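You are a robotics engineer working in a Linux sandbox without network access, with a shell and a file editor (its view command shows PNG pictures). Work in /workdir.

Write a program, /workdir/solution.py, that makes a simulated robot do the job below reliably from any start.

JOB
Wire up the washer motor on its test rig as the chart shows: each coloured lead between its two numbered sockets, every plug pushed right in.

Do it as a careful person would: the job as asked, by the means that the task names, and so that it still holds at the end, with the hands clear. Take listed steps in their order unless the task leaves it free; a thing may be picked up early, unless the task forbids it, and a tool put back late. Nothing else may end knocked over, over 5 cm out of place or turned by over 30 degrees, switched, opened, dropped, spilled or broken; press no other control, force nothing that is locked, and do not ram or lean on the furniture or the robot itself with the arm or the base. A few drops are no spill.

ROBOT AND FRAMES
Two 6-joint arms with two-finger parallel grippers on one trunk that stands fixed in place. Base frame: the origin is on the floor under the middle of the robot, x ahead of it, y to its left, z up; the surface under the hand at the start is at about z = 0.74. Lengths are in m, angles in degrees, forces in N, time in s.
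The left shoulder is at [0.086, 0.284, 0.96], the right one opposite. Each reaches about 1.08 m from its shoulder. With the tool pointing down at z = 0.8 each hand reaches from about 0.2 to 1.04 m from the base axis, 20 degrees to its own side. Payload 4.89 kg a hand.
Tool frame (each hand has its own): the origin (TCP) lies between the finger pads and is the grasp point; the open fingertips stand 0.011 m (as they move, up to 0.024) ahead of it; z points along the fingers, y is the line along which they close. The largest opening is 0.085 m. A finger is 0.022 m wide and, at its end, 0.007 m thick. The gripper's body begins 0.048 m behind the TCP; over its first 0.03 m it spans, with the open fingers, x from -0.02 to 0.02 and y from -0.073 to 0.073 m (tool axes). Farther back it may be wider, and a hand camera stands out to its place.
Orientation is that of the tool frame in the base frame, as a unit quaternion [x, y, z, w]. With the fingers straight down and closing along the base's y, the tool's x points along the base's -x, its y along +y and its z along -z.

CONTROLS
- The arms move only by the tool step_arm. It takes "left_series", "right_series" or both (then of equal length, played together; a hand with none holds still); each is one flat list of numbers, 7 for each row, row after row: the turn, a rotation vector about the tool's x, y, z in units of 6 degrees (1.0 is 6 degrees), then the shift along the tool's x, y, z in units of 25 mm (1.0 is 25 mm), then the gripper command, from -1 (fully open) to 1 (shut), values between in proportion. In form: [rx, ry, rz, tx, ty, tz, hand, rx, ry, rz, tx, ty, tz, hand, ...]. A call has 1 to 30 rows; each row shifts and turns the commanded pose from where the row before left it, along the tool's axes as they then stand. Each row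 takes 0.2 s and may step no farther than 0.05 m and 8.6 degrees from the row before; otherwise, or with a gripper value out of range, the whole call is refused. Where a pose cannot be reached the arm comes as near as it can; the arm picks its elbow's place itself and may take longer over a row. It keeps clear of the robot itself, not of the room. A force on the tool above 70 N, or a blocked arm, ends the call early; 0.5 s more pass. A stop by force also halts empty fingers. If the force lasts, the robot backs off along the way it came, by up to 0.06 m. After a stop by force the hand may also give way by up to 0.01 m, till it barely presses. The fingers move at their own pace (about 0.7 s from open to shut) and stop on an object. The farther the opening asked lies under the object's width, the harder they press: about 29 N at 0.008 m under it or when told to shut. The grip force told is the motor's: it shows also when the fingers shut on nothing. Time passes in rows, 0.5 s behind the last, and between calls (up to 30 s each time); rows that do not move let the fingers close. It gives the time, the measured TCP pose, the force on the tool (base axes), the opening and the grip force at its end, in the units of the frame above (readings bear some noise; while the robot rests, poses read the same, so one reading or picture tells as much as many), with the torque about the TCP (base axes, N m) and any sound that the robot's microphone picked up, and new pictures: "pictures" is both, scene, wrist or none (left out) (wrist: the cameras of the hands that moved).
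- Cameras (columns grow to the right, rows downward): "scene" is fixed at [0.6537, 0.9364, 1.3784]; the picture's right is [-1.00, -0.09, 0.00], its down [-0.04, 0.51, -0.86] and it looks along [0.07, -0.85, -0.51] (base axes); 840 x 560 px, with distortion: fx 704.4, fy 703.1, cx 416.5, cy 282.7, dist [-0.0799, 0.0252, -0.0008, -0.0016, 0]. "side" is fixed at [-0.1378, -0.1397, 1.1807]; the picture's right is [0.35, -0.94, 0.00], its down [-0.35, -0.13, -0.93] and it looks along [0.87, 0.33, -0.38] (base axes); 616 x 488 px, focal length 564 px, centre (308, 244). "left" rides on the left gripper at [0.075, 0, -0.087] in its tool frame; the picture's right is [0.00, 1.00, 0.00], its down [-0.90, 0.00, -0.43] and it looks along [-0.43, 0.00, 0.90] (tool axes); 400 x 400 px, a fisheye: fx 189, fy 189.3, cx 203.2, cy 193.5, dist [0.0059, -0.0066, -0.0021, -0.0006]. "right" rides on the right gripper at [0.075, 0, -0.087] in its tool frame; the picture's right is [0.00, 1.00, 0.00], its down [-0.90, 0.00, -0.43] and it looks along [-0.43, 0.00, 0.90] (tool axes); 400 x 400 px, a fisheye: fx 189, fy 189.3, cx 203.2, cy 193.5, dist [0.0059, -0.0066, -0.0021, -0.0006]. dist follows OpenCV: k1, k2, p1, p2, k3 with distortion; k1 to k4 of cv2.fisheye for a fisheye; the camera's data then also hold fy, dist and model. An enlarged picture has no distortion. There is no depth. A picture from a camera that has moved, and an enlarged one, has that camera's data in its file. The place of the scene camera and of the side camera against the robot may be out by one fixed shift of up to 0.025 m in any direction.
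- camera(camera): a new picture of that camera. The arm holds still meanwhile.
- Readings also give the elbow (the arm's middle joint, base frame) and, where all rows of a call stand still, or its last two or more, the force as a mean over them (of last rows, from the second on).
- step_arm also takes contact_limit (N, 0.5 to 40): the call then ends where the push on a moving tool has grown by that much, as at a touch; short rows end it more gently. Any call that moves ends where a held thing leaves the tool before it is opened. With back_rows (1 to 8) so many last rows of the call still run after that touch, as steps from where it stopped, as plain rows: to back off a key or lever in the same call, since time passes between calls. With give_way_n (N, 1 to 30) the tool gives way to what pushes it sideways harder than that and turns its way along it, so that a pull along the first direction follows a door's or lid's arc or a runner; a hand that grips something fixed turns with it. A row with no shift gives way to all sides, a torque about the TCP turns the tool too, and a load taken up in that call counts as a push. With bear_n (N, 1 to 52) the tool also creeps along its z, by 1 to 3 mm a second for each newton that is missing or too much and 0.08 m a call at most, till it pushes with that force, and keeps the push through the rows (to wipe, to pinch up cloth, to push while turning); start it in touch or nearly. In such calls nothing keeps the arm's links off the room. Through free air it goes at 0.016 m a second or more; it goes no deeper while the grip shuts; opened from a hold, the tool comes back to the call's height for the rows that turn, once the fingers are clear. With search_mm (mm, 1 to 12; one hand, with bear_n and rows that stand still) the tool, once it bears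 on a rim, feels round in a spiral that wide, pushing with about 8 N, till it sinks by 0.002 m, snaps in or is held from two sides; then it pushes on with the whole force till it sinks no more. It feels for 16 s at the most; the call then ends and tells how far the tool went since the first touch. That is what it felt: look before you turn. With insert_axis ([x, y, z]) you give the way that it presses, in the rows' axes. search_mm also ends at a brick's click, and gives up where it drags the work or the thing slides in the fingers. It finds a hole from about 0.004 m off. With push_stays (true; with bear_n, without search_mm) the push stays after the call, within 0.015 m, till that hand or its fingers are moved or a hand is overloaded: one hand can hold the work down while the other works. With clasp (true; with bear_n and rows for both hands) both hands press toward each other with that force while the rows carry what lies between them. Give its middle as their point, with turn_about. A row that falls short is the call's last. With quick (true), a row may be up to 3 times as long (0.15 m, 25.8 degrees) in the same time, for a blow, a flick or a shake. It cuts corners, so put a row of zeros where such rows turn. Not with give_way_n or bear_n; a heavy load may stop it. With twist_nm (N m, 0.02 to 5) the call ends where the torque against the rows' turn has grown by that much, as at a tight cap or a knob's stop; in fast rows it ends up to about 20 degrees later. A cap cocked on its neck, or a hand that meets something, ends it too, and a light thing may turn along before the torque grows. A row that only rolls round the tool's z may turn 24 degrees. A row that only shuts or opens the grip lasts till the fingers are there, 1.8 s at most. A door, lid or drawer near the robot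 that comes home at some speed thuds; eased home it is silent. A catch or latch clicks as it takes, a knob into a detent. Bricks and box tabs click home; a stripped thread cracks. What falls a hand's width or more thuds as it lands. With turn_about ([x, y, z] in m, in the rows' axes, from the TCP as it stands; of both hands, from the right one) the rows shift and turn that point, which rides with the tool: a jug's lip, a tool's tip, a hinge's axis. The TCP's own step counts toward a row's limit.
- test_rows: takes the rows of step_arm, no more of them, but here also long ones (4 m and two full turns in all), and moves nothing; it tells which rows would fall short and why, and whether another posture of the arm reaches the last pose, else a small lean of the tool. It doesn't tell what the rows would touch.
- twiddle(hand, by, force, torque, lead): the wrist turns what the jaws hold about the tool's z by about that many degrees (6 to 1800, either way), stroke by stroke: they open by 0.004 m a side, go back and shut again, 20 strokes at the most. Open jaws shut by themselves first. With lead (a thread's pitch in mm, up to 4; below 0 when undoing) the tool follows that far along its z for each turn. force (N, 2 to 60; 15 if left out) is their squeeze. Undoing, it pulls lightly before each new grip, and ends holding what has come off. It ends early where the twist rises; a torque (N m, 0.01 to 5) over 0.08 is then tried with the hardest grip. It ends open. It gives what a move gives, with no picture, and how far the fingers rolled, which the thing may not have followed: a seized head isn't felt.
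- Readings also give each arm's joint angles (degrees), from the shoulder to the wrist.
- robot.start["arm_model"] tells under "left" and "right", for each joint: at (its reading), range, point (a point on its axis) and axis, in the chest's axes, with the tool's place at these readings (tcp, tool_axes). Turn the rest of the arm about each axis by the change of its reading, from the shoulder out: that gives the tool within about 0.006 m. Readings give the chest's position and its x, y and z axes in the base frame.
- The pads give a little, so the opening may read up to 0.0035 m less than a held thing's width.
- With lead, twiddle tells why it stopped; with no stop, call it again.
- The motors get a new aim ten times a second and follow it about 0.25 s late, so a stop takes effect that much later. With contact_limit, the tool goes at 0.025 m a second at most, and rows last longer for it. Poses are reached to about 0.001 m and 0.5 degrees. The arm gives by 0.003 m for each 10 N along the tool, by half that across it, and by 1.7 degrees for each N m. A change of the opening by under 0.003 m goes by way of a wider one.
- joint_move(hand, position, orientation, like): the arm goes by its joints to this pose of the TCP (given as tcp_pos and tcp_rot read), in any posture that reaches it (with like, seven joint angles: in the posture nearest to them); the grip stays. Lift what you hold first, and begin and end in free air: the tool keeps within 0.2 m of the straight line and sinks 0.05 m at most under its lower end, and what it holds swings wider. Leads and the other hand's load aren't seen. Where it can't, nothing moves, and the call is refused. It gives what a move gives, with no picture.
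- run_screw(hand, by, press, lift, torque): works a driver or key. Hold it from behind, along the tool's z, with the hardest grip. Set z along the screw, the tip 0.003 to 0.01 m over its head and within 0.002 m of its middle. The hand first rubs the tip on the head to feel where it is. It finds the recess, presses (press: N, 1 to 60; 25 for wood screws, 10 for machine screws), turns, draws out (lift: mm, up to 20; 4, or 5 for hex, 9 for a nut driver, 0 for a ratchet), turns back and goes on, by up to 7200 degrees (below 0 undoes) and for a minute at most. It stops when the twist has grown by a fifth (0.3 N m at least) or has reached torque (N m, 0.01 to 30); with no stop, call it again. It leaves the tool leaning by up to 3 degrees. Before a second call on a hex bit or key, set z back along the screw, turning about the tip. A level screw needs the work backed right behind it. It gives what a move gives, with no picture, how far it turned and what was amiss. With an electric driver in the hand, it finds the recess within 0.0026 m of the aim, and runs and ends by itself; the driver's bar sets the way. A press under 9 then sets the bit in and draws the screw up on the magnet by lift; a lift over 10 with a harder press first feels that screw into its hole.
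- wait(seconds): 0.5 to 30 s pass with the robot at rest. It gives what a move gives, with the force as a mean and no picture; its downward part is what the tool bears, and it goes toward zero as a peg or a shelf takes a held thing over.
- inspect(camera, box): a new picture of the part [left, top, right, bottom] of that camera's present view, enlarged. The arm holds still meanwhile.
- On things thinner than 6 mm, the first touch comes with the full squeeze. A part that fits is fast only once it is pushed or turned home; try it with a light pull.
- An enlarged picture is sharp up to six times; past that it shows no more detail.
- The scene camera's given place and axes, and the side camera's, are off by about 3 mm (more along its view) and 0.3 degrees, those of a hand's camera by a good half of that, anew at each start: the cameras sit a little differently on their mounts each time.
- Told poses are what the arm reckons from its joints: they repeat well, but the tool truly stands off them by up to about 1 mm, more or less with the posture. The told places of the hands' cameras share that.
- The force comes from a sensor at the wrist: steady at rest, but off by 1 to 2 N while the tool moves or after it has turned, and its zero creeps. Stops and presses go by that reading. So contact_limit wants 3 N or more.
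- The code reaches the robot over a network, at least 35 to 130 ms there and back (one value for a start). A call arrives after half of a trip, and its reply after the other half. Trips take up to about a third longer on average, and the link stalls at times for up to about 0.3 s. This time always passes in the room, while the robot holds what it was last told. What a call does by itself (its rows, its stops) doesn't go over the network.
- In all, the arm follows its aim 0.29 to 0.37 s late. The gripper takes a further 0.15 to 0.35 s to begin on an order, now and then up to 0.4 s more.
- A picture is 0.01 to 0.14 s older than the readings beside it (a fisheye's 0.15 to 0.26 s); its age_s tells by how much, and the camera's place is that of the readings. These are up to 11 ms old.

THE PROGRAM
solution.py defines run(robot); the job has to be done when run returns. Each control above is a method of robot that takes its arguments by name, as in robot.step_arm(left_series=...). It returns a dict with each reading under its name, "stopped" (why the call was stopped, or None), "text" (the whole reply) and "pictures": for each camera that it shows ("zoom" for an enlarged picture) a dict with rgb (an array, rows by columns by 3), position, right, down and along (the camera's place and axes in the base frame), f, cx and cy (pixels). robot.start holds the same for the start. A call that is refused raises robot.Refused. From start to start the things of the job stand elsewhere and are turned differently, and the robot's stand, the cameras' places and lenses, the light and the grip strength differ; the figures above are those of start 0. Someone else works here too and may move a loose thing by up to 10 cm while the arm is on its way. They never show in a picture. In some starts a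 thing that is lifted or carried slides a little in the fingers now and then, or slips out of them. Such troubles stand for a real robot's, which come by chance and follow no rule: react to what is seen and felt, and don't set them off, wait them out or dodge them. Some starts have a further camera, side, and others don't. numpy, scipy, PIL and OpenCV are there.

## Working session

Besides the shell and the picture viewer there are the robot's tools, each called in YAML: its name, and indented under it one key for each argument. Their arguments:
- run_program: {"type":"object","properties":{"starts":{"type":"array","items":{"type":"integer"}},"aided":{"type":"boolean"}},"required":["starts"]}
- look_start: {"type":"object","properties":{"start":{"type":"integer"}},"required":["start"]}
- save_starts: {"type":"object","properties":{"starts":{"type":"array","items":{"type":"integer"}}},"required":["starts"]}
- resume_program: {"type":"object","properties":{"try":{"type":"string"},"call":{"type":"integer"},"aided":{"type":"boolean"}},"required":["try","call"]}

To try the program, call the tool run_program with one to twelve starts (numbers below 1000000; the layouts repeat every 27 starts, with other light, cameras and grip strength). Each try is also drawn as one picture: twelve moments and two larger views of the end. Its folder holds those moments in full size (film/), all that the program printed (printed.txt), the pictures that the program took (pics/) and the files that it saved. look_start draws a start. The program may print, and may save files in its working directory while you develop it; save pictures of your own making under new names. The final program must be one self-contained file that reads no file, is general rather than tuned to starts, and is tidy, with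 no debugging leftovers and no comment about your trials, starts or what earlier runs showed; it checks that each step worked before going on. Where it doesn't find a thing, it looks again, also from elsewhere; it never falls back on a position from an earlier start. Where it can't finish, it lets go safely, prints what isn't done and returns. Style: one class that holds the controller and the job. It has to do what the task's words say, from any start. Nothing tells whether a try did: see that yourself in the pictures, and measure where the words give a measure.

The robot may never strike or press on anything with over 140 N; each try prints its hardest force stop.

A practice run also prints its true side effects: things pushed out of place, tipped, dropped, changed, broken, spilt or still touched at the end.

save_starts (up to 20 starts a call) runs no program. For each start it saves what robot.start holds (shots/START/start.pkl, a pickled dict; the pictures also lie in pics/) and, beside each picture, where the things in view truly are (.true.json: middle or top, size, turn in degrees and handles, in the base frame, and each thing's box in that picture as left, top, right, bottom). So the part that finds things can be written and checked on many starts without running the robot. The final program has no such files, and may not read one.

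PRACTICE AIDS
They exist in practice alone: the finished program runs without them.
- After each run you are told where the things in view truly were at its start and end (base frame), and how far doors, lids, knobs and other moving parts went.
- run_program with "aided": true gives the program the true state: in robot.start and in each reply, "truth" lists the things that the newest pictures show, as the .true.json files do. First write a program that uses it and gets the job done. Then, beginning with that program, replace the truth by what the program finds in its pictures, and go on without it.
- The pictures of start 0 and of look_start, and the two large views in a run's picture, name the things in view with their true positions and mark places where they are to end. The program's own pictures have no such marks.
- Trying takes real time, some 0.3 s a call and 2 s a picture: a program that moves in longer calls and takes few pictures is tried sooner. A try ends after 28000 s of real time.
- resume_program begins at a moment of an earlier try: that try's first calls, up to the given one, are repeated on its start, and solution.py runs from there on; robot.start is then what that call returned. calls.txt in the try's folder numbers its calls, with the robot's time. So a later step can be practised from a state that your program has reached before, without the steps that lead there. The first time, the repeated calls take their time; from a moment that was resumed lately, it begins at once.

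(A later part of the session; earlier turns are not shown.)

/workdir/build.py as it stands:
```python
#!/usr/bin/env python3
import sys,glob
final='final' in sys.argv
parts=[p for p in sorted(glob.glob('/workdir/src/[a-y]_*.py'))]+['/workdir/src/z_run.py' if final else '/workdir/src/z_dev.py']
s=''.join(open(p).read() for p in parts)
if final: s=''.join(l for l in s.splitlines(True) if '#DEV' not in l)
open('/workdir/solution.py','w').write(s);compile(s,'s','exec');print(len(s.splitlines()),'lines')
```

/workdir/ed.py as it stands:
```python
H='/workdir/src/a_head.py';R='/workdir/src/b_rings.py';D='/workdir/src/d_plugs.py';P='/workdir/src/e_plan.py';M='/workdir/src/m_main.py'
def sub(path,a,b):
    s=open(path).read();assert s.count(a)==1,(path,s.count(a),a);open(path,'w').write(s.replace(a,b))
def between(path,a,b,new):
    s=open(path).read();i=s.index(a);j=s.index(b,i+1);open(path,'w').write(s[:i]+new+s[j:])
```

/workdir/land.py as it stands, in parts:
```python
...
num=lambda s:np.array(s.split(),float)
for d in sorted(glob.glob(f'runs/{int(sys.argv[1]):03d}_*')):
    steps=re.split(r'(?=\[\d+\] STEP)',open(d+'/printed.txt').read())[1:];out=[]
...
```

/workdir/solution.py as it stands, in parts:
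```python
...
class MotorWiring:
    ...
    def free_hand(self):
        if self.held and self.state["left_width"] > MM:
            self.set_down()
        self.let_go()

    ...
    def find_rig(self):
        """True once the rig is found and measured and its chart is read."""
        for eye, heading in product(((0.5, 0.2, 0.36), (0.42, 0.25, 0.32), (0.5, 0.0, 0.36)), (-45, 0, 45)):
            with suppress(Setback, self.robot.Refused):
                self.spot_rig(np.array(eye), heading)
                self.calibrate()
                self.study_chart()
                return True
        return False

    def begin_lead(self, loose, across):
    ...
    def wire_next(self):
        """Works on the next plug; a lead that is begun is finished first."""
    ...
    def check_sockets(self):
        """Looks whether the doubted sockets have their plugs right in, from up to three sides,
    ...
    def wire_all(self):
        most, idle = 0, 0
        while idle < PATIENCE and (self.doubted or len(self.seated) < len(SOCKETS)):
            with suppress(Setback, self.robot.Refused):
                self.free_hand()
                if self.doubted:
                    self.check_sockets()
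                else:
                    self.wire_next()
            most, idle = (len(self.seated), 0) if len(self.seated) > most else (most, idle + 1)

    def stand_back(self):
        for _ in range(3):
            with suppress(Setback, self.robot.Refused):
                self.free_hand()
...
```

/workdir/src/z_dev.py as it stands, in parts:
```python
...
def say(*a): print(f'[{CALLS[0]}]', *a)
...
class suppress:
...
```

run_program:
  starts: [200,201,202,203,204,205,206,207,208,209,210,211]

```text
start 200: the program ran to its end; ended at 1094 s after 547 calls; force stops 0; side effects: none; picture: runs/020_start200/film.png
truly, at the start (base frame, m): green lead middle [0.796, 0.361, 0.743]; green plug middle [0.85, 0.288, 0.746], turned -157.0 degrees; green plug middle [0.811, 0.272, 0.746], turned -157.0 degrees; black lead middle [0.824, 0.494, 0.745]; black plug middle [0.91, 0.482, 0.746], turned -114.0 degrees; black plug middle [0.898, 0.438, 0.746], turned -116.0 degrees; white lead middle [0.676, 0.187, 0.743]; white plug middle [0.735, 0.138, 0.746], turned -123.0 degrees; white plug middle [0.712, 0.103, 0.746], turned -123.0 degrees; red lead middle [0.786, 0.477, 0.743]; red plug middle [0.835, 0.399, 0.746], turned -157.0 degrees; red plug middle [0.794, 0.39, 0.746], turned -161.0 degrees; blue lead middle [0.483, 0.015, 0.743]; blue plug middle [0.569, -0.011, 0.746], turned -120.0 degrees; blue plug middle [0.548, -0.048, 0.746], turned -120.0 degrees; orange lead middle [0.553, 0.241, 0.743]
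truly, at the end (base frame, m): green lead middle [0.901, 0.354, 0.761]; green plug middle [0.976, 0.311, 0.78], turned -135.0 degrees; green plug middle [0.944, 0.278, 0.78], turned -135.0 degrees; black lead middle [0.836, 0.288, 0.761]; black plug middle [0.921, 0.256, 0.78], turned -135.0 degrees; black plug middle [0.866, 0.2, 0.78], turned -135.0 degrees; white lead middle [0.827, 0.274, 0.763]; white plug middle [0.898, 0.233, 0.78], turned -135.0 degrees; white plug middle [0.843, 0.178, 0.78], turned -135.0 degrees; red lead middle [0.734, 0.187, 0.761]; red plug middle [0.821, 0.155, 0.78], turned -135.0 degrees; red plug middle [0.765, 0.1, 0.78], turned -135.0 degrees; blue lead middle [0.689, 0.131, 0.765]; blue plug middle [0.798, 0.133, 0.78], turned -135.0 degrees; blue plug middle [0.688, 0.022, 0.78], turned -135.0 degrees; orange lead middle [0.666, 0.121, 0.763]
Done: every lead is wired as the chart shows, and every plug is seen right in.

start 201: the program ran to its end; ended at 1076 s after 524 calls; force stops 0; side effects: none; picture: runs/020_start201/film.png
truly, at the start (base frame, m): green lead middle [0.672, 0.143, 0.743]; green plug middle [0.76, 0.121, 0.746], turned -117.0 degrees; green plug middle [0.74, 0.084, 0.746], turned -117.0 degrees; black lead middle [0.823, 0.302, 0.743]; black plug middle [0.904, 0.265, 0.746], turned -128.0 degrees; black plug middle [0.879, 0.232, 0.746], turned -128.0 degrees; white lead middle [0.654, 0.245, 0.743]; white plug middle [0.699, 0.167, 0.746], turned -164.0 degrees; white plug middle [0.653, 0.153, 0.746], turned -168.0 degrees; red lead middle [0.734, 0.229, 0.743]; red plug middle [0.821, 0.208, 0.746], turned -117.0 degrees; red plug middle [0.802, 0.171, 0.746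], turned -117.0 degrees; blue lead middle [0.39, -0.169, 0.743]; blue plug middle [0.48, -0.172, 0.746], turned -105.0 degrees; blue plug middle [0.468, -0.212, 0.746], turned -105.0 degrees; orange lead middle [0.577, 0.011, 0.743]
truly, at the end (base frame, m): green lead middle [0.865, 0.248, 0.761]; green plug middle [0.941, 0.205, 0.78], turned -135.0 degrees; green plug middle [0.908, 0.172, 0.78], turned -135.0 degrees; black lead middle [0.799, 0.182, 0.763]; black plug middle [0.886, 0.15, 0.78], turned -135.0 degrees; black plug middle [0.83, 0.094, 0.78], turned -135.0 degrees; white lead middle [0.776, 0.159, 0.764]; white plug middle [0.863, 0.127, 0.78], turned -135.0 degrees; white plug middle [0.808, 0.072, 0.78], turned -135.0 degrees; red lead middle [0.698, 0.081, 0.762]; red plug middle [0.785, 0.049, 0.78], turned -135.0 degrees; red plug middle [0.73, -0.006, 0.78], turned -135.0 degrees; blue lead middle [0.653, 0.026, 0.767]; blue plug middle [0.763, 0.027, 0.78], turned -135.0 degrees; blue plug middle [0.652, -0.084, 0.78], turned -135.0 degrees; orange lead middle [0.636, 0.019, 0.762]
Done: every lead is wired as the chart shows, and every plug is seen right in.

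start 202: the program ran to its end; ended at 1037 s after 526 calls; force stops 0; side effects: none; picture: runs/020_start202/film.png
truly, at the start (base frame, m): green lead middle [0.734, 0.249, 0.743]; green plug middle [0.794, 0.183, 0.746], turned -151.0 degrees; green plug middle [0.757, 0.162, 0.746], turned -151.0 degrees; black lead middle [0.869, 0.414, 0.743]; black plug middle [0.901, 0.33, 0.746], turned -172.0 degrees; black plug middle [0.859, 0.324, 0.746], turned -173.0 degrees; white lead middle [0.721, 0.14, 0.743]; white plug middle [0.788, 0.08, 0.746], turned -145.0 degrees; white plug middle [0.754, 0.056, 0.746], turned -145.0 degrees; red lead middle [0.843, 0.335, 0.743]; red plug middle [0.89, 0.258, 0.746], turned -162.0 degrees; red plug middle [0.85, 0.245, 0.746], turned -162.0 degrees; blue lead middle [0.498, -0.123, 0.743]; blue plug middle [0.557, -0.192, 0.746], turned -153.0 degrees; blue plug middle [0.519, -0.211, 0.746], turned -153.0 degrees; orange lead middle [0.634, 0.033, 0.743]
truly, at the end (base frame, m): green lead middle [0.9, 0.213, 0.764]; green plug middle [0.976, 0.169, 0.78], turned -135.0 degrees; green plug middle [0.944, 0.137, 0.78], turned -135.0 degrees; black lead middle [0.835, 0.146, 0.762]; black plug middle [0.921, 0.114, 0.78], turned -135.0 degrees; black plug middle [0.866, 0.059, 0.78], turned -135.0 degrees; white lead middle [0.811, 0.123, 0.764]; white plug middle [0.898, 0.092, 0.78], turned -135.0 degrees; white plug middle [0.843, 0.036, 0.78], turned -135.0 degrees; red lead middle [0.734, 0.045, 0.761]; red plug middle [0.821, 0.014, 0.78], turned -135.0 degrees; red plug middle [0.765, -0.041, 0.78], turned -135.0 degrees; blue lead middle [0.689, -0.009, 0.768]; blue plug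 middle [0.798, -0.009, 0.78], turned -135.0 degrees; blue plug middle [0.688, -0.119, 0.78], turned -135.0 degrees; orange lead middle [0.667, -0.02, 0.762]
Done: every lead is wired as the chart shows, and every plug is seen right in.

start 203: the program ran to its end; ended at 1069 s after 530 calls; force stops 0; side effects: none; picture: runs/020_start203/film.png
truly, at the start (base frame, m): green lead middle [0.672, 0.355, 0.743]; green plug middle [0.739, 0.295, 0.746], turned -146.0 degrees; green plug middle [0.704, 0.271, 0.746], turned -146.0 degrees; black lead middle [0.871, 0.412, 0.743]; black plug middle [0.949, 0.367, 0.746], turned -133.0 degrees; black plug middle [0.92, 0.336, 0.746], turned -133.0 degrees; white lead middle [0.691, 0.244, 0.743]; white plug middle [0.774, 0.205, 0.746], turned -133.0 degrees; white plug middle [0.745, 0.175, 0.746], turned -133.0 degrees; red lead middle [0.715, 0.414, 0.743]; red plug middle [0.801, 0.386, 0.746], turned -121.0 degrees; red plug middle [0.779, 0.35, 0.746], turned -121.0 degrees; blue lead middle [0.48, -0.006, 0.743]; blue plug middle [0.543, -0.071, 0.746], turned -150.0 degrees; blue plug middle [0.506, -0.092, 0.746], turned -150.0 degrees; orange lead middle [0.599, 0.224, 0.743]
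truly, at the end (base frame, m): green lead middle [0.865, 0.32, 0.764]; green plug middle [0.941, 0.276, 0.78], turned -135.0 degrees; green plug middle [0.908, 0.243, 0.78], turned -135.0 degrees; black lead middle [0.798, 0.252, 0.763]; black plug middle [0.886, 0.22, 0.78], turned -135.0 degrees; black plug middle [0.831, 0.165, 0.78], turned -135.0 degrees; white lead middle [0.773, 0.226, 0.763]; white plug middle [0.863, 0.198, 0.78], turned -135.0 degrees; white plug middle [0.808, 0.142, 0.78], turned -135.0 degrees; red lead middle [0.698, 0.152, 0.764]; red plug middle [0.785, 0.12, 0.78], turned -135.0 degrees; red plug middle [0.73, 0.065, 0.78], turned -135.0 degrees; blue lead middle [0.653, 0.096, 0.768]; blue plug middle [0.763, 0.097, 0.78], turned -135.0 degrees; blue plug middle [0.652, -0.013, 0.78], turned -135.0 degrees; orange lead middle [0.632, 0.086, 0.762]
Done: every lead is wired as the chart shows, and every plug is seen right in.

start 204: the program ran to its end; ended at 1020 s after 524 calls; force stops 0; side effects: none; picture: runs/020_start204/film.png
truly, at the start (base frame, m): green lead middle [0.758, 0.289, 0.743]; green plug middle [0.835, 0.242, 0.746], turned -135.0 degrees; green plug middle [0.805, 0.212, 0.746], turned -135.0 degrees; black lead middle [0.89, 0.465, 0.743]; black plug middle [0.948, 0.397, 0.746], turned -153.0 degrees; black plug middle [0.911, 0.378, 0.746], turned -153.0 degrees; white lead middle [0.714, 0.166, 0.743]; white plug middle [0.779, 0.103, 0.746], turned -148.0 degrees; white plug middle [0.743, 0.081, 0.746], turned -148.0 degrees; red lead middle [0.85, 0.376, 0.743]; red plug middle [0.9, 0.301, 0.746], turned -160.0 degrees; red plug middle [0.861, 0.287, 0.746],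 turned -160.0 degrees; blue lead middle [0.426, 0.047, 0.743]; blue plug middle [0.509, 0.012, 0.746], turned -126.0 degrees; blue plug middle [0.485, -0.022, 0.746], turned -126.0 degrees; orange lead middle [0.574, 0.183, 0.743]
truly, at the end (base frame, m): green lead middle [0.9, 0.283, 0.762]; green plug middle [0.976, 0.24, 0.78], turned -135.0 degrees; green plug middle [0.944, 0.208, 0.78], turned -135.0 degrees; black lead middle [0.834, 0.217, 0.765]; black plug middle [0.921, 0.185, 0.78], turned -135.0 degrees; black plug middle [0.866, 0.13, 0.78], turned -135.0 degrees; white lead middle [0.811, 0.193, 0.761]; white plug middle [0.898, 0.162, 0.78], turned -135.0 degrees; white plug middle [0.843, 0.107, 0.78], turned -135.0 degrees; red lead middle [0.734, 0.116, 0.761]; red plug middle [0.821, 0.085, 0.78], turned -135.0 degrees; red plug middle [0.765, 0.029, 0.78], turned -135.0 degrees; blue lead middle [0.689, 0.061, 0.765]; blue plug middle [0.798, 0.062, 0.78], turned -135.0 degrees; blue plug middle [0.688, -0.048, 0.78], turned -135.0 degrees; orange lead middle [0.667, 0.051, 0.765]
Done: every lead is wired as the chart shows, and every plug is seen right in.

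start 205: the program ran to its end; ended at 1087 s after 528 calls; force stops 0; side effects: none; picture: runs/020_start205/film.png
truly, at the start (base frame, m): green lead middle [0.738, 0.254, 0.743]; green plug middle [0.807, 0.197, 0.746], turned -143.0 degrees; green plug middle [0.774, 0.172, 0.746], turned -143.0 degrees; black lead middle [0.852, 0.464, 0.743]; black plug middle [0.921, 0.407, 0.746], turned -143.0 degrees; black plug middle [0.888, 0.381, 0.746], turned -143.0 degrees; white lead middle [0.627, 0.134, 0.743]; white plug middle [0.713, 0.111, 0.746], turned -119.0 degrees; white plug middle [0.693, 0.074, 0.746], turned -119.0 degrees; red lead middle [0.801, 0.403, 0.743]; red plug middle [0.856, 0.332, 0.746], turned -156.0 degrees; red plug middle [0.818, 0.315, 0.746], turned -156.0 degrees; blue lead middle [0.453, -0.02, 0.743]; blue plug middle [0.521, -0.079, 0.746], turned -144.0 degrees; blue plug middle [0.487, -0.104, 0.746], turned -144.0 degrees; orange lead middle [0.545, 0.056, 0.743]
truly, at the end (base frame, m): green lead middle [0.865, 0.318, 0.762]; green plug middle [0.941, 0.275, 0.78], turned -135.0 degrees; green plug middle [0.908, 0.243, 0.78], turned -135.0 degrees; black lead middle [0.8, 0.252, 0.761]; black plug middle [0.886, 0.22, 0.78], turned -135.0 degrees; black plug middle [0.831, 0.165, 0.78], turned -135.0 degrees; white lead middle [0.776, 0.229, 0.762]; white plug middle [0.863, 0.198, 0.78], turned -135.0 degrees; white plug middle [0.808, 0.143, 0.78], turned -135.0 degrees; red lead middle [0.699, 0.151, 0.762]; red plug middle [0.785, 0.12, 0.78], turned -135.0 degrees; red plug middle [0.73, 0.065, 0.78], turned -135.0 degrees; blue lead middle [0.653, 0.097, 0.768]; blue plug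 middle [0.763, 0.097, 0.78], turned -135.0 degrees; blue plug middle [0.652, -0.013, 0.78], turned -135.0 degrees; orange lead middle [0.632, 0.085, 0.761]
Done: every lead is wired as the chart shows, and every plug is seen right in.

start 206: the program ran to its end; ended at 1042 s after 536 calls; force stops 0; side effects: none; picture: runs/020_start206/film.png
truly, at the start (base frame, m): green lead middle [0.677, 0.25, 0.743]; green plug middle [0.766, 0.233, 0.746], turned -114.0 degrees; green plug middle [0.748, 0.195, 0.746], turned -114.0 degrees; black lead middle [0.845, 0.449, 0.743]; black plug middle [0.92, 0.4, 0.746], turned -137.0 degrees; black plug middle [0.89, 0.371, 0.746], turned -137.0 degrees; white lead middle [0.668, 0.174, 0.743]; white plug middle [0.749, 0.136, 0.746], turned -128.0 degrees; white plug middle [0.723, 0.103, 0.746], turned -128.0 degrees; red lead middle [0.797, 0.283, 0.743]; red plug middle [0.881, 0.251, 0.746], turned -125.0 degrees; red plug middle [0.857, 0.216, 0.746], turned -125.0 degrees; blue lead middle [0.412, -0.183, 0.743]; blue plug middle [0.501, -0.199, 0.746], turned -114.0 degrees; blue plug middle [0.484, -0.238, 0.746], turned -114.0 degrees; orange lead middle [0.54, -0.026, 0.743]
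truly, at the end (base frame, m): green lead middle [0.865, 0.248, 0.762]; green plug middle [0.941, 0.205, 0.78], turned -135.0 degrees; green plug middle [0.908, 0.172, 0.78], turned -135.0 degrees; black lead middle [0.798, 0.181, 0.764]; black plug middle [0.886, 0.15, 0.78], turned -135.0 degrees; black plug middle [0.83, 0.094, 0.78], turned -135.0 degrees; white lead middle [0.776, 0.158, 0.762]; white plug middle [0.863, 0.127, 0.78], turned -135.0 degrees; white plug middle [0.808, 0.072, 0.78], turned -135.0 degrees; red lead middle [0.7, 0.081, 0.761]; red plug middle [0.785, 0.049, 0.78], turned -135.0 degrees; red plug middle [0.73, -0.006, 0.78], turned -134.0 degrees; blue lead middle [0.654, 0.026, 0.765]; blue plug middle [0.763, 0.027, 0.78], turned -135.0 degrees; blue plug middle [0.652, -0.084, 0.78], turned -135.0 degrees; orange lead middle [0.631, 0.015, 0.765]
Done: every lead is wired as the chart shows, and every plug is seen right in.

start 207: the program ran to its end; ended at 1063 s after 529 calls; force stops 0; side effects: none; picture: runs/020_start207/film.png
truly, at the start (base frame, m): green lead middle [0.694, 0.322, 0.743]; green plug middle [0.771, 0.277, 0.746], turned -134.0 degrees; green plug middle [0.742, 0.246, 0.746], turned -134.0 degrees; black lead middle [0.897, 0.465, 0.743]; black plug middle [0.969, 0.412, 0.746], turned -140.0 degrees; black plug middle [0.937, 0.385, 0.746], turned -140.0 degrees; white lead middle [0.668, 0.229, 0.743]; white plug middle [0.75, 0.194, 0.746], turned -127.0 degrees; white plug middle [0.725, 0.16, 0.746], turned -127.0 degrees; red lead middle [0.747, 0.467, 0.743]; red plug middle [0.808, 0.401, 0.746], turned -151.0 degrees; red plug middle [0.772, 0.38, 0.746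], turned -151.0 degrees; blue lead middle [0.424, 0.14, 0.743]; blue plug middle [0.464, 0.059, 0.746], turned -167.0 degrees; blue plug middle [0.424, 0.05, 0.746], turned -166.0 degrees; orange lead middle [0.63, 0.181, 0.743]
truly, at the end (base frame, m): green lead middle [0.865, 0.319, 0.761]; green plug middle [0.941, 0.276, 0.78], turned -136.0 degrees; green plug middle [0.908, 0.243, 0.78], turned -135.0 degrees; black lead middle [0.799, 0.251, 0.761]; black plug middle [0.886, 0.22, 0.78], turned -135.0 degrees; black plug middle [0.83, 0.165, 0.78], turned -135.0 degrees; white lead middle [0.776, 0.229, 0.763]; white plug middle [0.863, 0.198, 0.78], turned -135.0 degrees; white plug middle [0.808, 0.143, 0.78], turned -135.0 degrees; red lead middle [0.698, 0.151, 0.762]; red plug middle [0.785, 0.12, 0.78], turned -135.0 degrees; red plug middle [0.73, 0.065, 0.78], turned -135.0 degrees; blue lead middle [0.653, 0.097, 0.77]; blue plug middle [0.763, 0.097, 0.78], turned -135.0 degrees; blue plug middle [0.652, -0.013, 0.78], turned -135.0 degrees; orange lead middle [0.632, 0.086, 0.762]
Done: every lead is wired as the chart shows, and every plug is seen right in.

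start 208: the program ran to its end; ended at 1150 s after 581 calls; force stops 0; side effects: none; picture: runs/020_start208/film.png
truly, at the start (base frame, m): green lead middle [0.739, 0.184, 0.743]; green plug middle [0.828, 0.169, 0.746], turned -113.0 degrees; green plug middle [0.811, 0.13, 0.746], turned -113.0 degrees; black lead middle [0.812, 0.447, 0.743]; black plug middle [0.899, 0.422, 0.746], turned -120.0 degrees; black plug middle [0.878, 0.385, 0.746], turned -120.0 degrees; white lead middle [0.663, 0.21, 0.743]; white plug middle [0.75, 0.187, 0.746], turned -117.0 degrees; white plug middle [0.731, 0.149, 0.746], turned -117.0 degrees; red lead middle [0.779, 0.402, 0.743]; red plug middle [0.856, 0.357, 0.746], turned -134.0 degrees; red plug middle [0.827, 0.326, 0.746], turned -134.0 degrees; blue lead middle [0.576, 0.033, 0.743]; blue plug middle [0.646, -0.024, 0.746], turned -143.0 degrees; blue plug middle [0.612, -0.05, 0.746], turned -142.0 degrees; orange lead middle [0.605, 0.047, 0.744]
truly, at the end (base frame, m): green lead middle [0.901, 0.284, 0.762]; green plug middle [0.976, 0.24, 0.78], turned -135.0 degrees; green plug middle [0.944, 0.208, 0.78], turned -135.0 degrees; black lead middle [0.835, 0.217, 0.763]; black plug middle [0.921, 0.185, 0.78], turned -135.0 degrees; black plug middle [0.866, 0.13, 0.78], turned -135.0 degrees; white lead middle [0.812, 0.196, 0.766]; white plug middle [0.898, 0.162, 0.78], turned -135.0 degrees; white plug middle [0.843, 0.107, 0.78], turned -135.0 degrees; red lead middle [0.733, 0.116, 0.765]; red plug middle [0.821, 0.085, 0.78], turned -135.0 degrees; red plug middle [0.765, 0.029, 0.78], turned -135.0 degrees; blue lead middle [0.696, 0.052, 0.773]; blue plug middle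 [0.688, -0.048, 0.78], turned -135.0 degrees; blue plug middle [0.798, 0.062, 0.78], turned -135.0 degrees; orange lead middle [0.667, 0.049, 0.761]
Done: every lead is wired as the chart shows, and every plug is seen right in.

start 209: the program ran to its end; ended at 1043 s after 527 calls; force stops 0; side effects: none; picture: runs/020_start209/film.png
truly, at the start (base frame, m): green lead middle [0.683, 0.245, 0.743]; green plug middle [0.767, 0.214, 0.746], turned -124.0 degrees; green plug middle [0.744, 0.179, 0.746], turned -124.0 degrees; black lead middle [0.812, 0.288, 0.743]; black plug middle [0.868, 0.229, 0.746], turned -135.0 degrees; black plug middle [0.838, 0.199, 0.746], turned -135.0 degrees; white lead middle [0.604, 0.256, 0.743]; white plug middle [0.668, 0.192, 0.746], turned -144.0 degrees; white plug middle [0.633, 0.171, 0.746], turned -149.0 degrees; red lead middle [0.745, 0.391, 0.743]; red plug middle [0.78, 0.308, 0.746], turned -171.0 degrees; red plug middle [0.739, 0.301, 0.746], turned -171.0 degrees; blue lead middle [0.463, -0.002, 0.743]; blue plug middle [0.519, -0.072, 0.746], turned -155.0 degrees; blue plug middle [0.481, -0.09, 0.746], turned -155.0 degrees; orange lead middle [0.563, 0.13, 0.743]
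truly, at the end (base frame, m): green lead middle [0.865, 0.249, 0.763]; green plug middle [0.941, 0.205, 0.78], turned -135.0 degrees; green plug middle [0.908, 0.172, 0.78], turned -135.0 degrees; black lead middle [0.811, 0.191, 0.766]; black plug middle [0.886, 0.15, 0.78], turned -135.0 degrees; black plug middle [0.83, 0.094, 0.78], turned -135.0 degrees; white lead middle [0.776, 0.159, 0.763]; white plug middle [0.863, 0.127, 0.78], turned -135.0 degrees; white plug middle [0.808, 0.072, 0.78], turned -135.0 degrees; red lead middle [0.697, 0.08, 0.764]; red plug middle [0.785, 0.049, 0.78], turned -135.0 degrees; red plug middle [0.73, -0.006, 0.78], turned -135.0 degrees; blue lead middle [0.654, 0.027, 0.767]; blue plug middle [0.763, 0.027, 0.78], turned -135.0 degrees; blue plug middle [0.652, -0.084, 0.78], turned -135.0 degrees; orange lead middle [0.632, 0.015, 0.762]
Done: every lead is wired as the chart shows, and every plug is seen right in.

start 210: the program ran to its end; ended at 1059 s after 525 calls; force stops 0; side effects: none; picture: runs/020_start210/film.png
truly, at the start (base frame, m): green lead middle [0.753, 0.322, 0.743]; green plug middle [0.819, 0.267, 0.746], turned -144.0 degrees; green plug middle [0.79, 0.237, 0.746], turned -148.0 degrees; black lead middle [0.729, 0.497, 0.743]; black plug middle [0.792, 0.432, 0.746], turned -149.0 degrees; black plug middle [0.756, 0.411, 0.746], turned -149.0 degrees; white lead middle [0.632, 0.312, 0.743]; white plug middle [0.706, 0.262, 0.746], turned -137.0 degrees; white plug middle [0.679, 0.236, 0.746], turned -136.0 degrees; red lead middle [0.801, 0.366, 0.743]; red plug middle [0.89, 0.341, 0.746], turned -118.0 degrees; red plug middle [0.865, 0.307, 0.746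], turned -120.0 degrees; blue lead middle [0.392, 0.099, 0.743]; blue plug middle [0.466, 0.047, 0.746], turned -139.0 degrees; blue plug middle [0.434, 0.019, 0.746], turned -139.0 degrees; orange lead middle [0.646, 0.209, 0.743]
truly, at the end (base frame, m): green lead middle [0.865, 0.319, 0.761]; green plug middle [0.941, 0.275, 0.78], turned -135.0 degrees; green plug middle [0.908, 0.243, 0.78], turned -135.0 degrees; black lead middle [0.8, 0.254, 0.764]; black plug middle [0.886, 0.22, 0.78], turned -135.0 degrees; black plug middle [0.831, 0.165, 0.78], turned -135.0 degrees; white lead middle [0.776, 0.23, 0.764]; white plug middle [0.863, 0.198, 0.78], turned -135.0 degrees; white plug middle [0.808, 0.143, 0.78], turned -135.0 degrees; red lead middle [0.698, 0.151, 0.763]; red plug middle [0.785, 0.12, 0.78], turned -135.0 degrees; red plug middle [0.73, 0.065, 0.78], turned -135.0 degrees; blue lead middle [0.653, 0.097, 0.768]; blue plug middle [0.763, 0.097, 0.78], turned -135.0 degrees; blue plug middle [0.652, -0.013, 0.78], turned -135.0 degrees; orange lead middle [0.632, 0.086, 0.762]
Done: every lead is wired as the chart shows, and every plug is seen right in.

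start 211: the program ran to its end; ended at 1110 s after 531 calls; force stops 0; side effects: none; picture: runs/020_start211/film.png
truly, at the start (base frame, m): green lead middle [0.687, 0.202, 0.743]; green plug middle [0.759, 0.151, 0.746], turned -136.0 degrees; green plug middle [0.729, 0.121, 0.746], turned -136.0 degrees; black lead middle [0.834, 0.368, 0.743]; black plug middle [0.918, 0.335, 0.746], turned -125.0 degrees; black plug middle [0.894, 0.301, 0.746], turned -125.0 degrees; white lead middle [0.583, 0.22, 0.743]; white plug middle [0.665, 0.183, 0.746], turned -128.0 degrees; white plug middle [0.639, 0.15, 0.746], turned -128.0 degrees; red lead middle [0.757, 0.321, 0.743]; red plug middle [0.795, 0.24, 0.746], turned -168.0 degrees; red plug middle [0.754, 0.231, 0.746], turned -168.0 degrees; blue lead middle [0.344, 0.064, 0.743]; blue plug middle [0.42, 0.015, 0.746], turned -136.0 degrees; blue plug middle [0.389, -0.014, 0.746], turned -136.0 degrees; orange lead middle [0.504, 0.176, 0.743]
truly, at the end (base frame, m): green lead middle [0.833, 0.286, 0.762]; green plug middle [0.905, 0.24, 0.78], turned -135.0 degrees; green plug middle [0.873, 0.208, 0.78], turned -135.0 degrees; black lead middle [0.763, 0.217, 0.764]; black plug middle [0.85, 0.185, 0.78], turned -135.0 degrees; black plug middle [0.795, 0.13, 0.78], turned -135.0 degrees; white lead middle [0.741, 0.194, 0.762]; white plug middle [0.828, 0.162, 0.78], turned -135.0 degrees; white plug middle [0.772, 0.107, 0.78], turned -135.0 degrees; red lead middle [0.663, 0.116, 0.763]; red plug middle [0.75, 0.084, 0.78], turned -135.0 degrees; red plug middle [0.695, 0.029, 0.78], turned -135.0 degrees; blue lead middle [0.617, 0.061, 0.769]; blue plug middle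 [0.727, 0.062, 0.78], turned -135.0 degrees; blue plug middle [0.617, -0.048, 0.78], turned -135.0 degrees; orange lead middle [0.596, 0.051, 0.762]
Done: every lead is wired as the chart shows, and every plug is seen right in.
```

```bash
cd /workdir; cat > ends.py <<'E'
# ends.py RUN : the last six close-ups (the final check) of each try, one strip per try
import sys,glob,cv2,numpy as np
rows=[]
for d in sorted(glob.glob(f'runs/{int(sys.argv[1]):03d}_*')):
    fs=sorted(glob.glob(d+'/pics/*_zoom.png'),key=lambda f:int(f.split('/')[-1].split('_')[0]))[-6:]
    r=np.hstack([cv2.resize(cv2.imread(f)[115:265],(320,120),interpolation=cv2.INTER_AREA) for f in fs])
    cv2.putText(r,d.split('start')[1],(1800,100),0,.8,(0,255,255),2);rows.append(r)
cv2.imwrite('v/s.png',np.vstack(rows))
E
python3 ends.py 20; ls runs/020_start208; awk 'NF>4' runs/020_start208/calls.txt | head
```

```text
calls.txt
film
film.png
pics
printed.txt
solution.py
```

View /workdir/v/s.png

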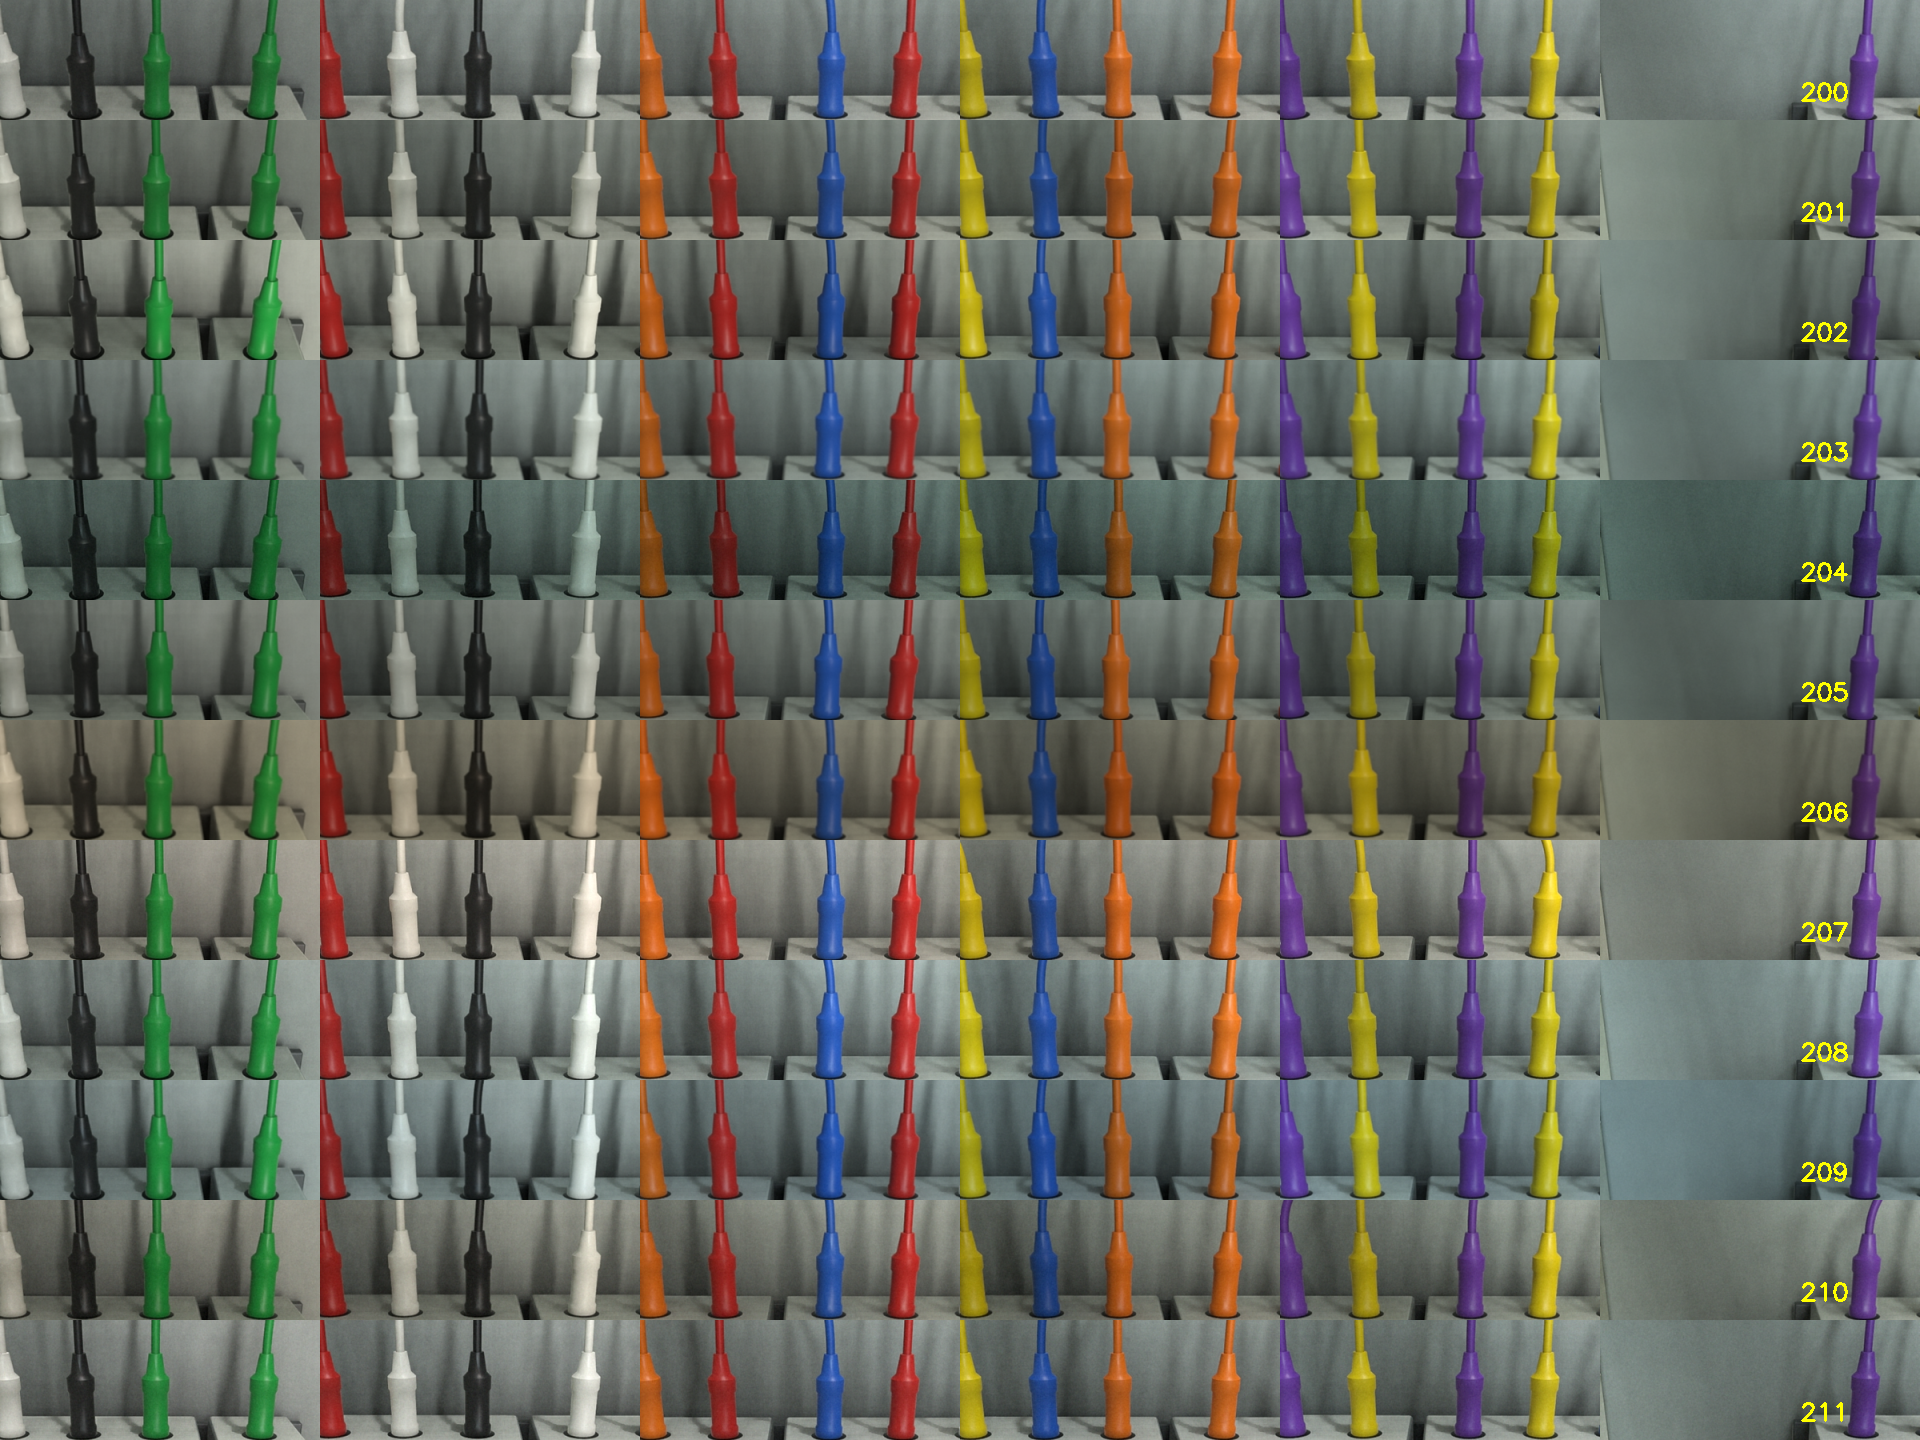

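```bash
cd /workdir && python3 - <<'E'
from ed import *
sub(M,'''            with suppress(Setback, self.robot.Refused):
                self.free_hand()
                if self.doubted:
                    self.check_sockets()
                else:
                    self.wire_next()
''','''            try:
                self.free_hand()
                if self.doubted:
                    self.check_sockets()
                else:
                    self.wire_next()
            except (Setback, self.robot.Refused) as setback:
                say("  SETBACK", setback)  #DEV
                print(f"Setback with {len(self.seated)} plugs in: {setback}.")
''')
E
./build.py final && cp solution.py old/final_run021.py && cp -r src old/src_run021 && md5sum solution.py
```

```text
1205 lines
946318db795d11a4f7aa6fa954a24ec2  solution.py
```

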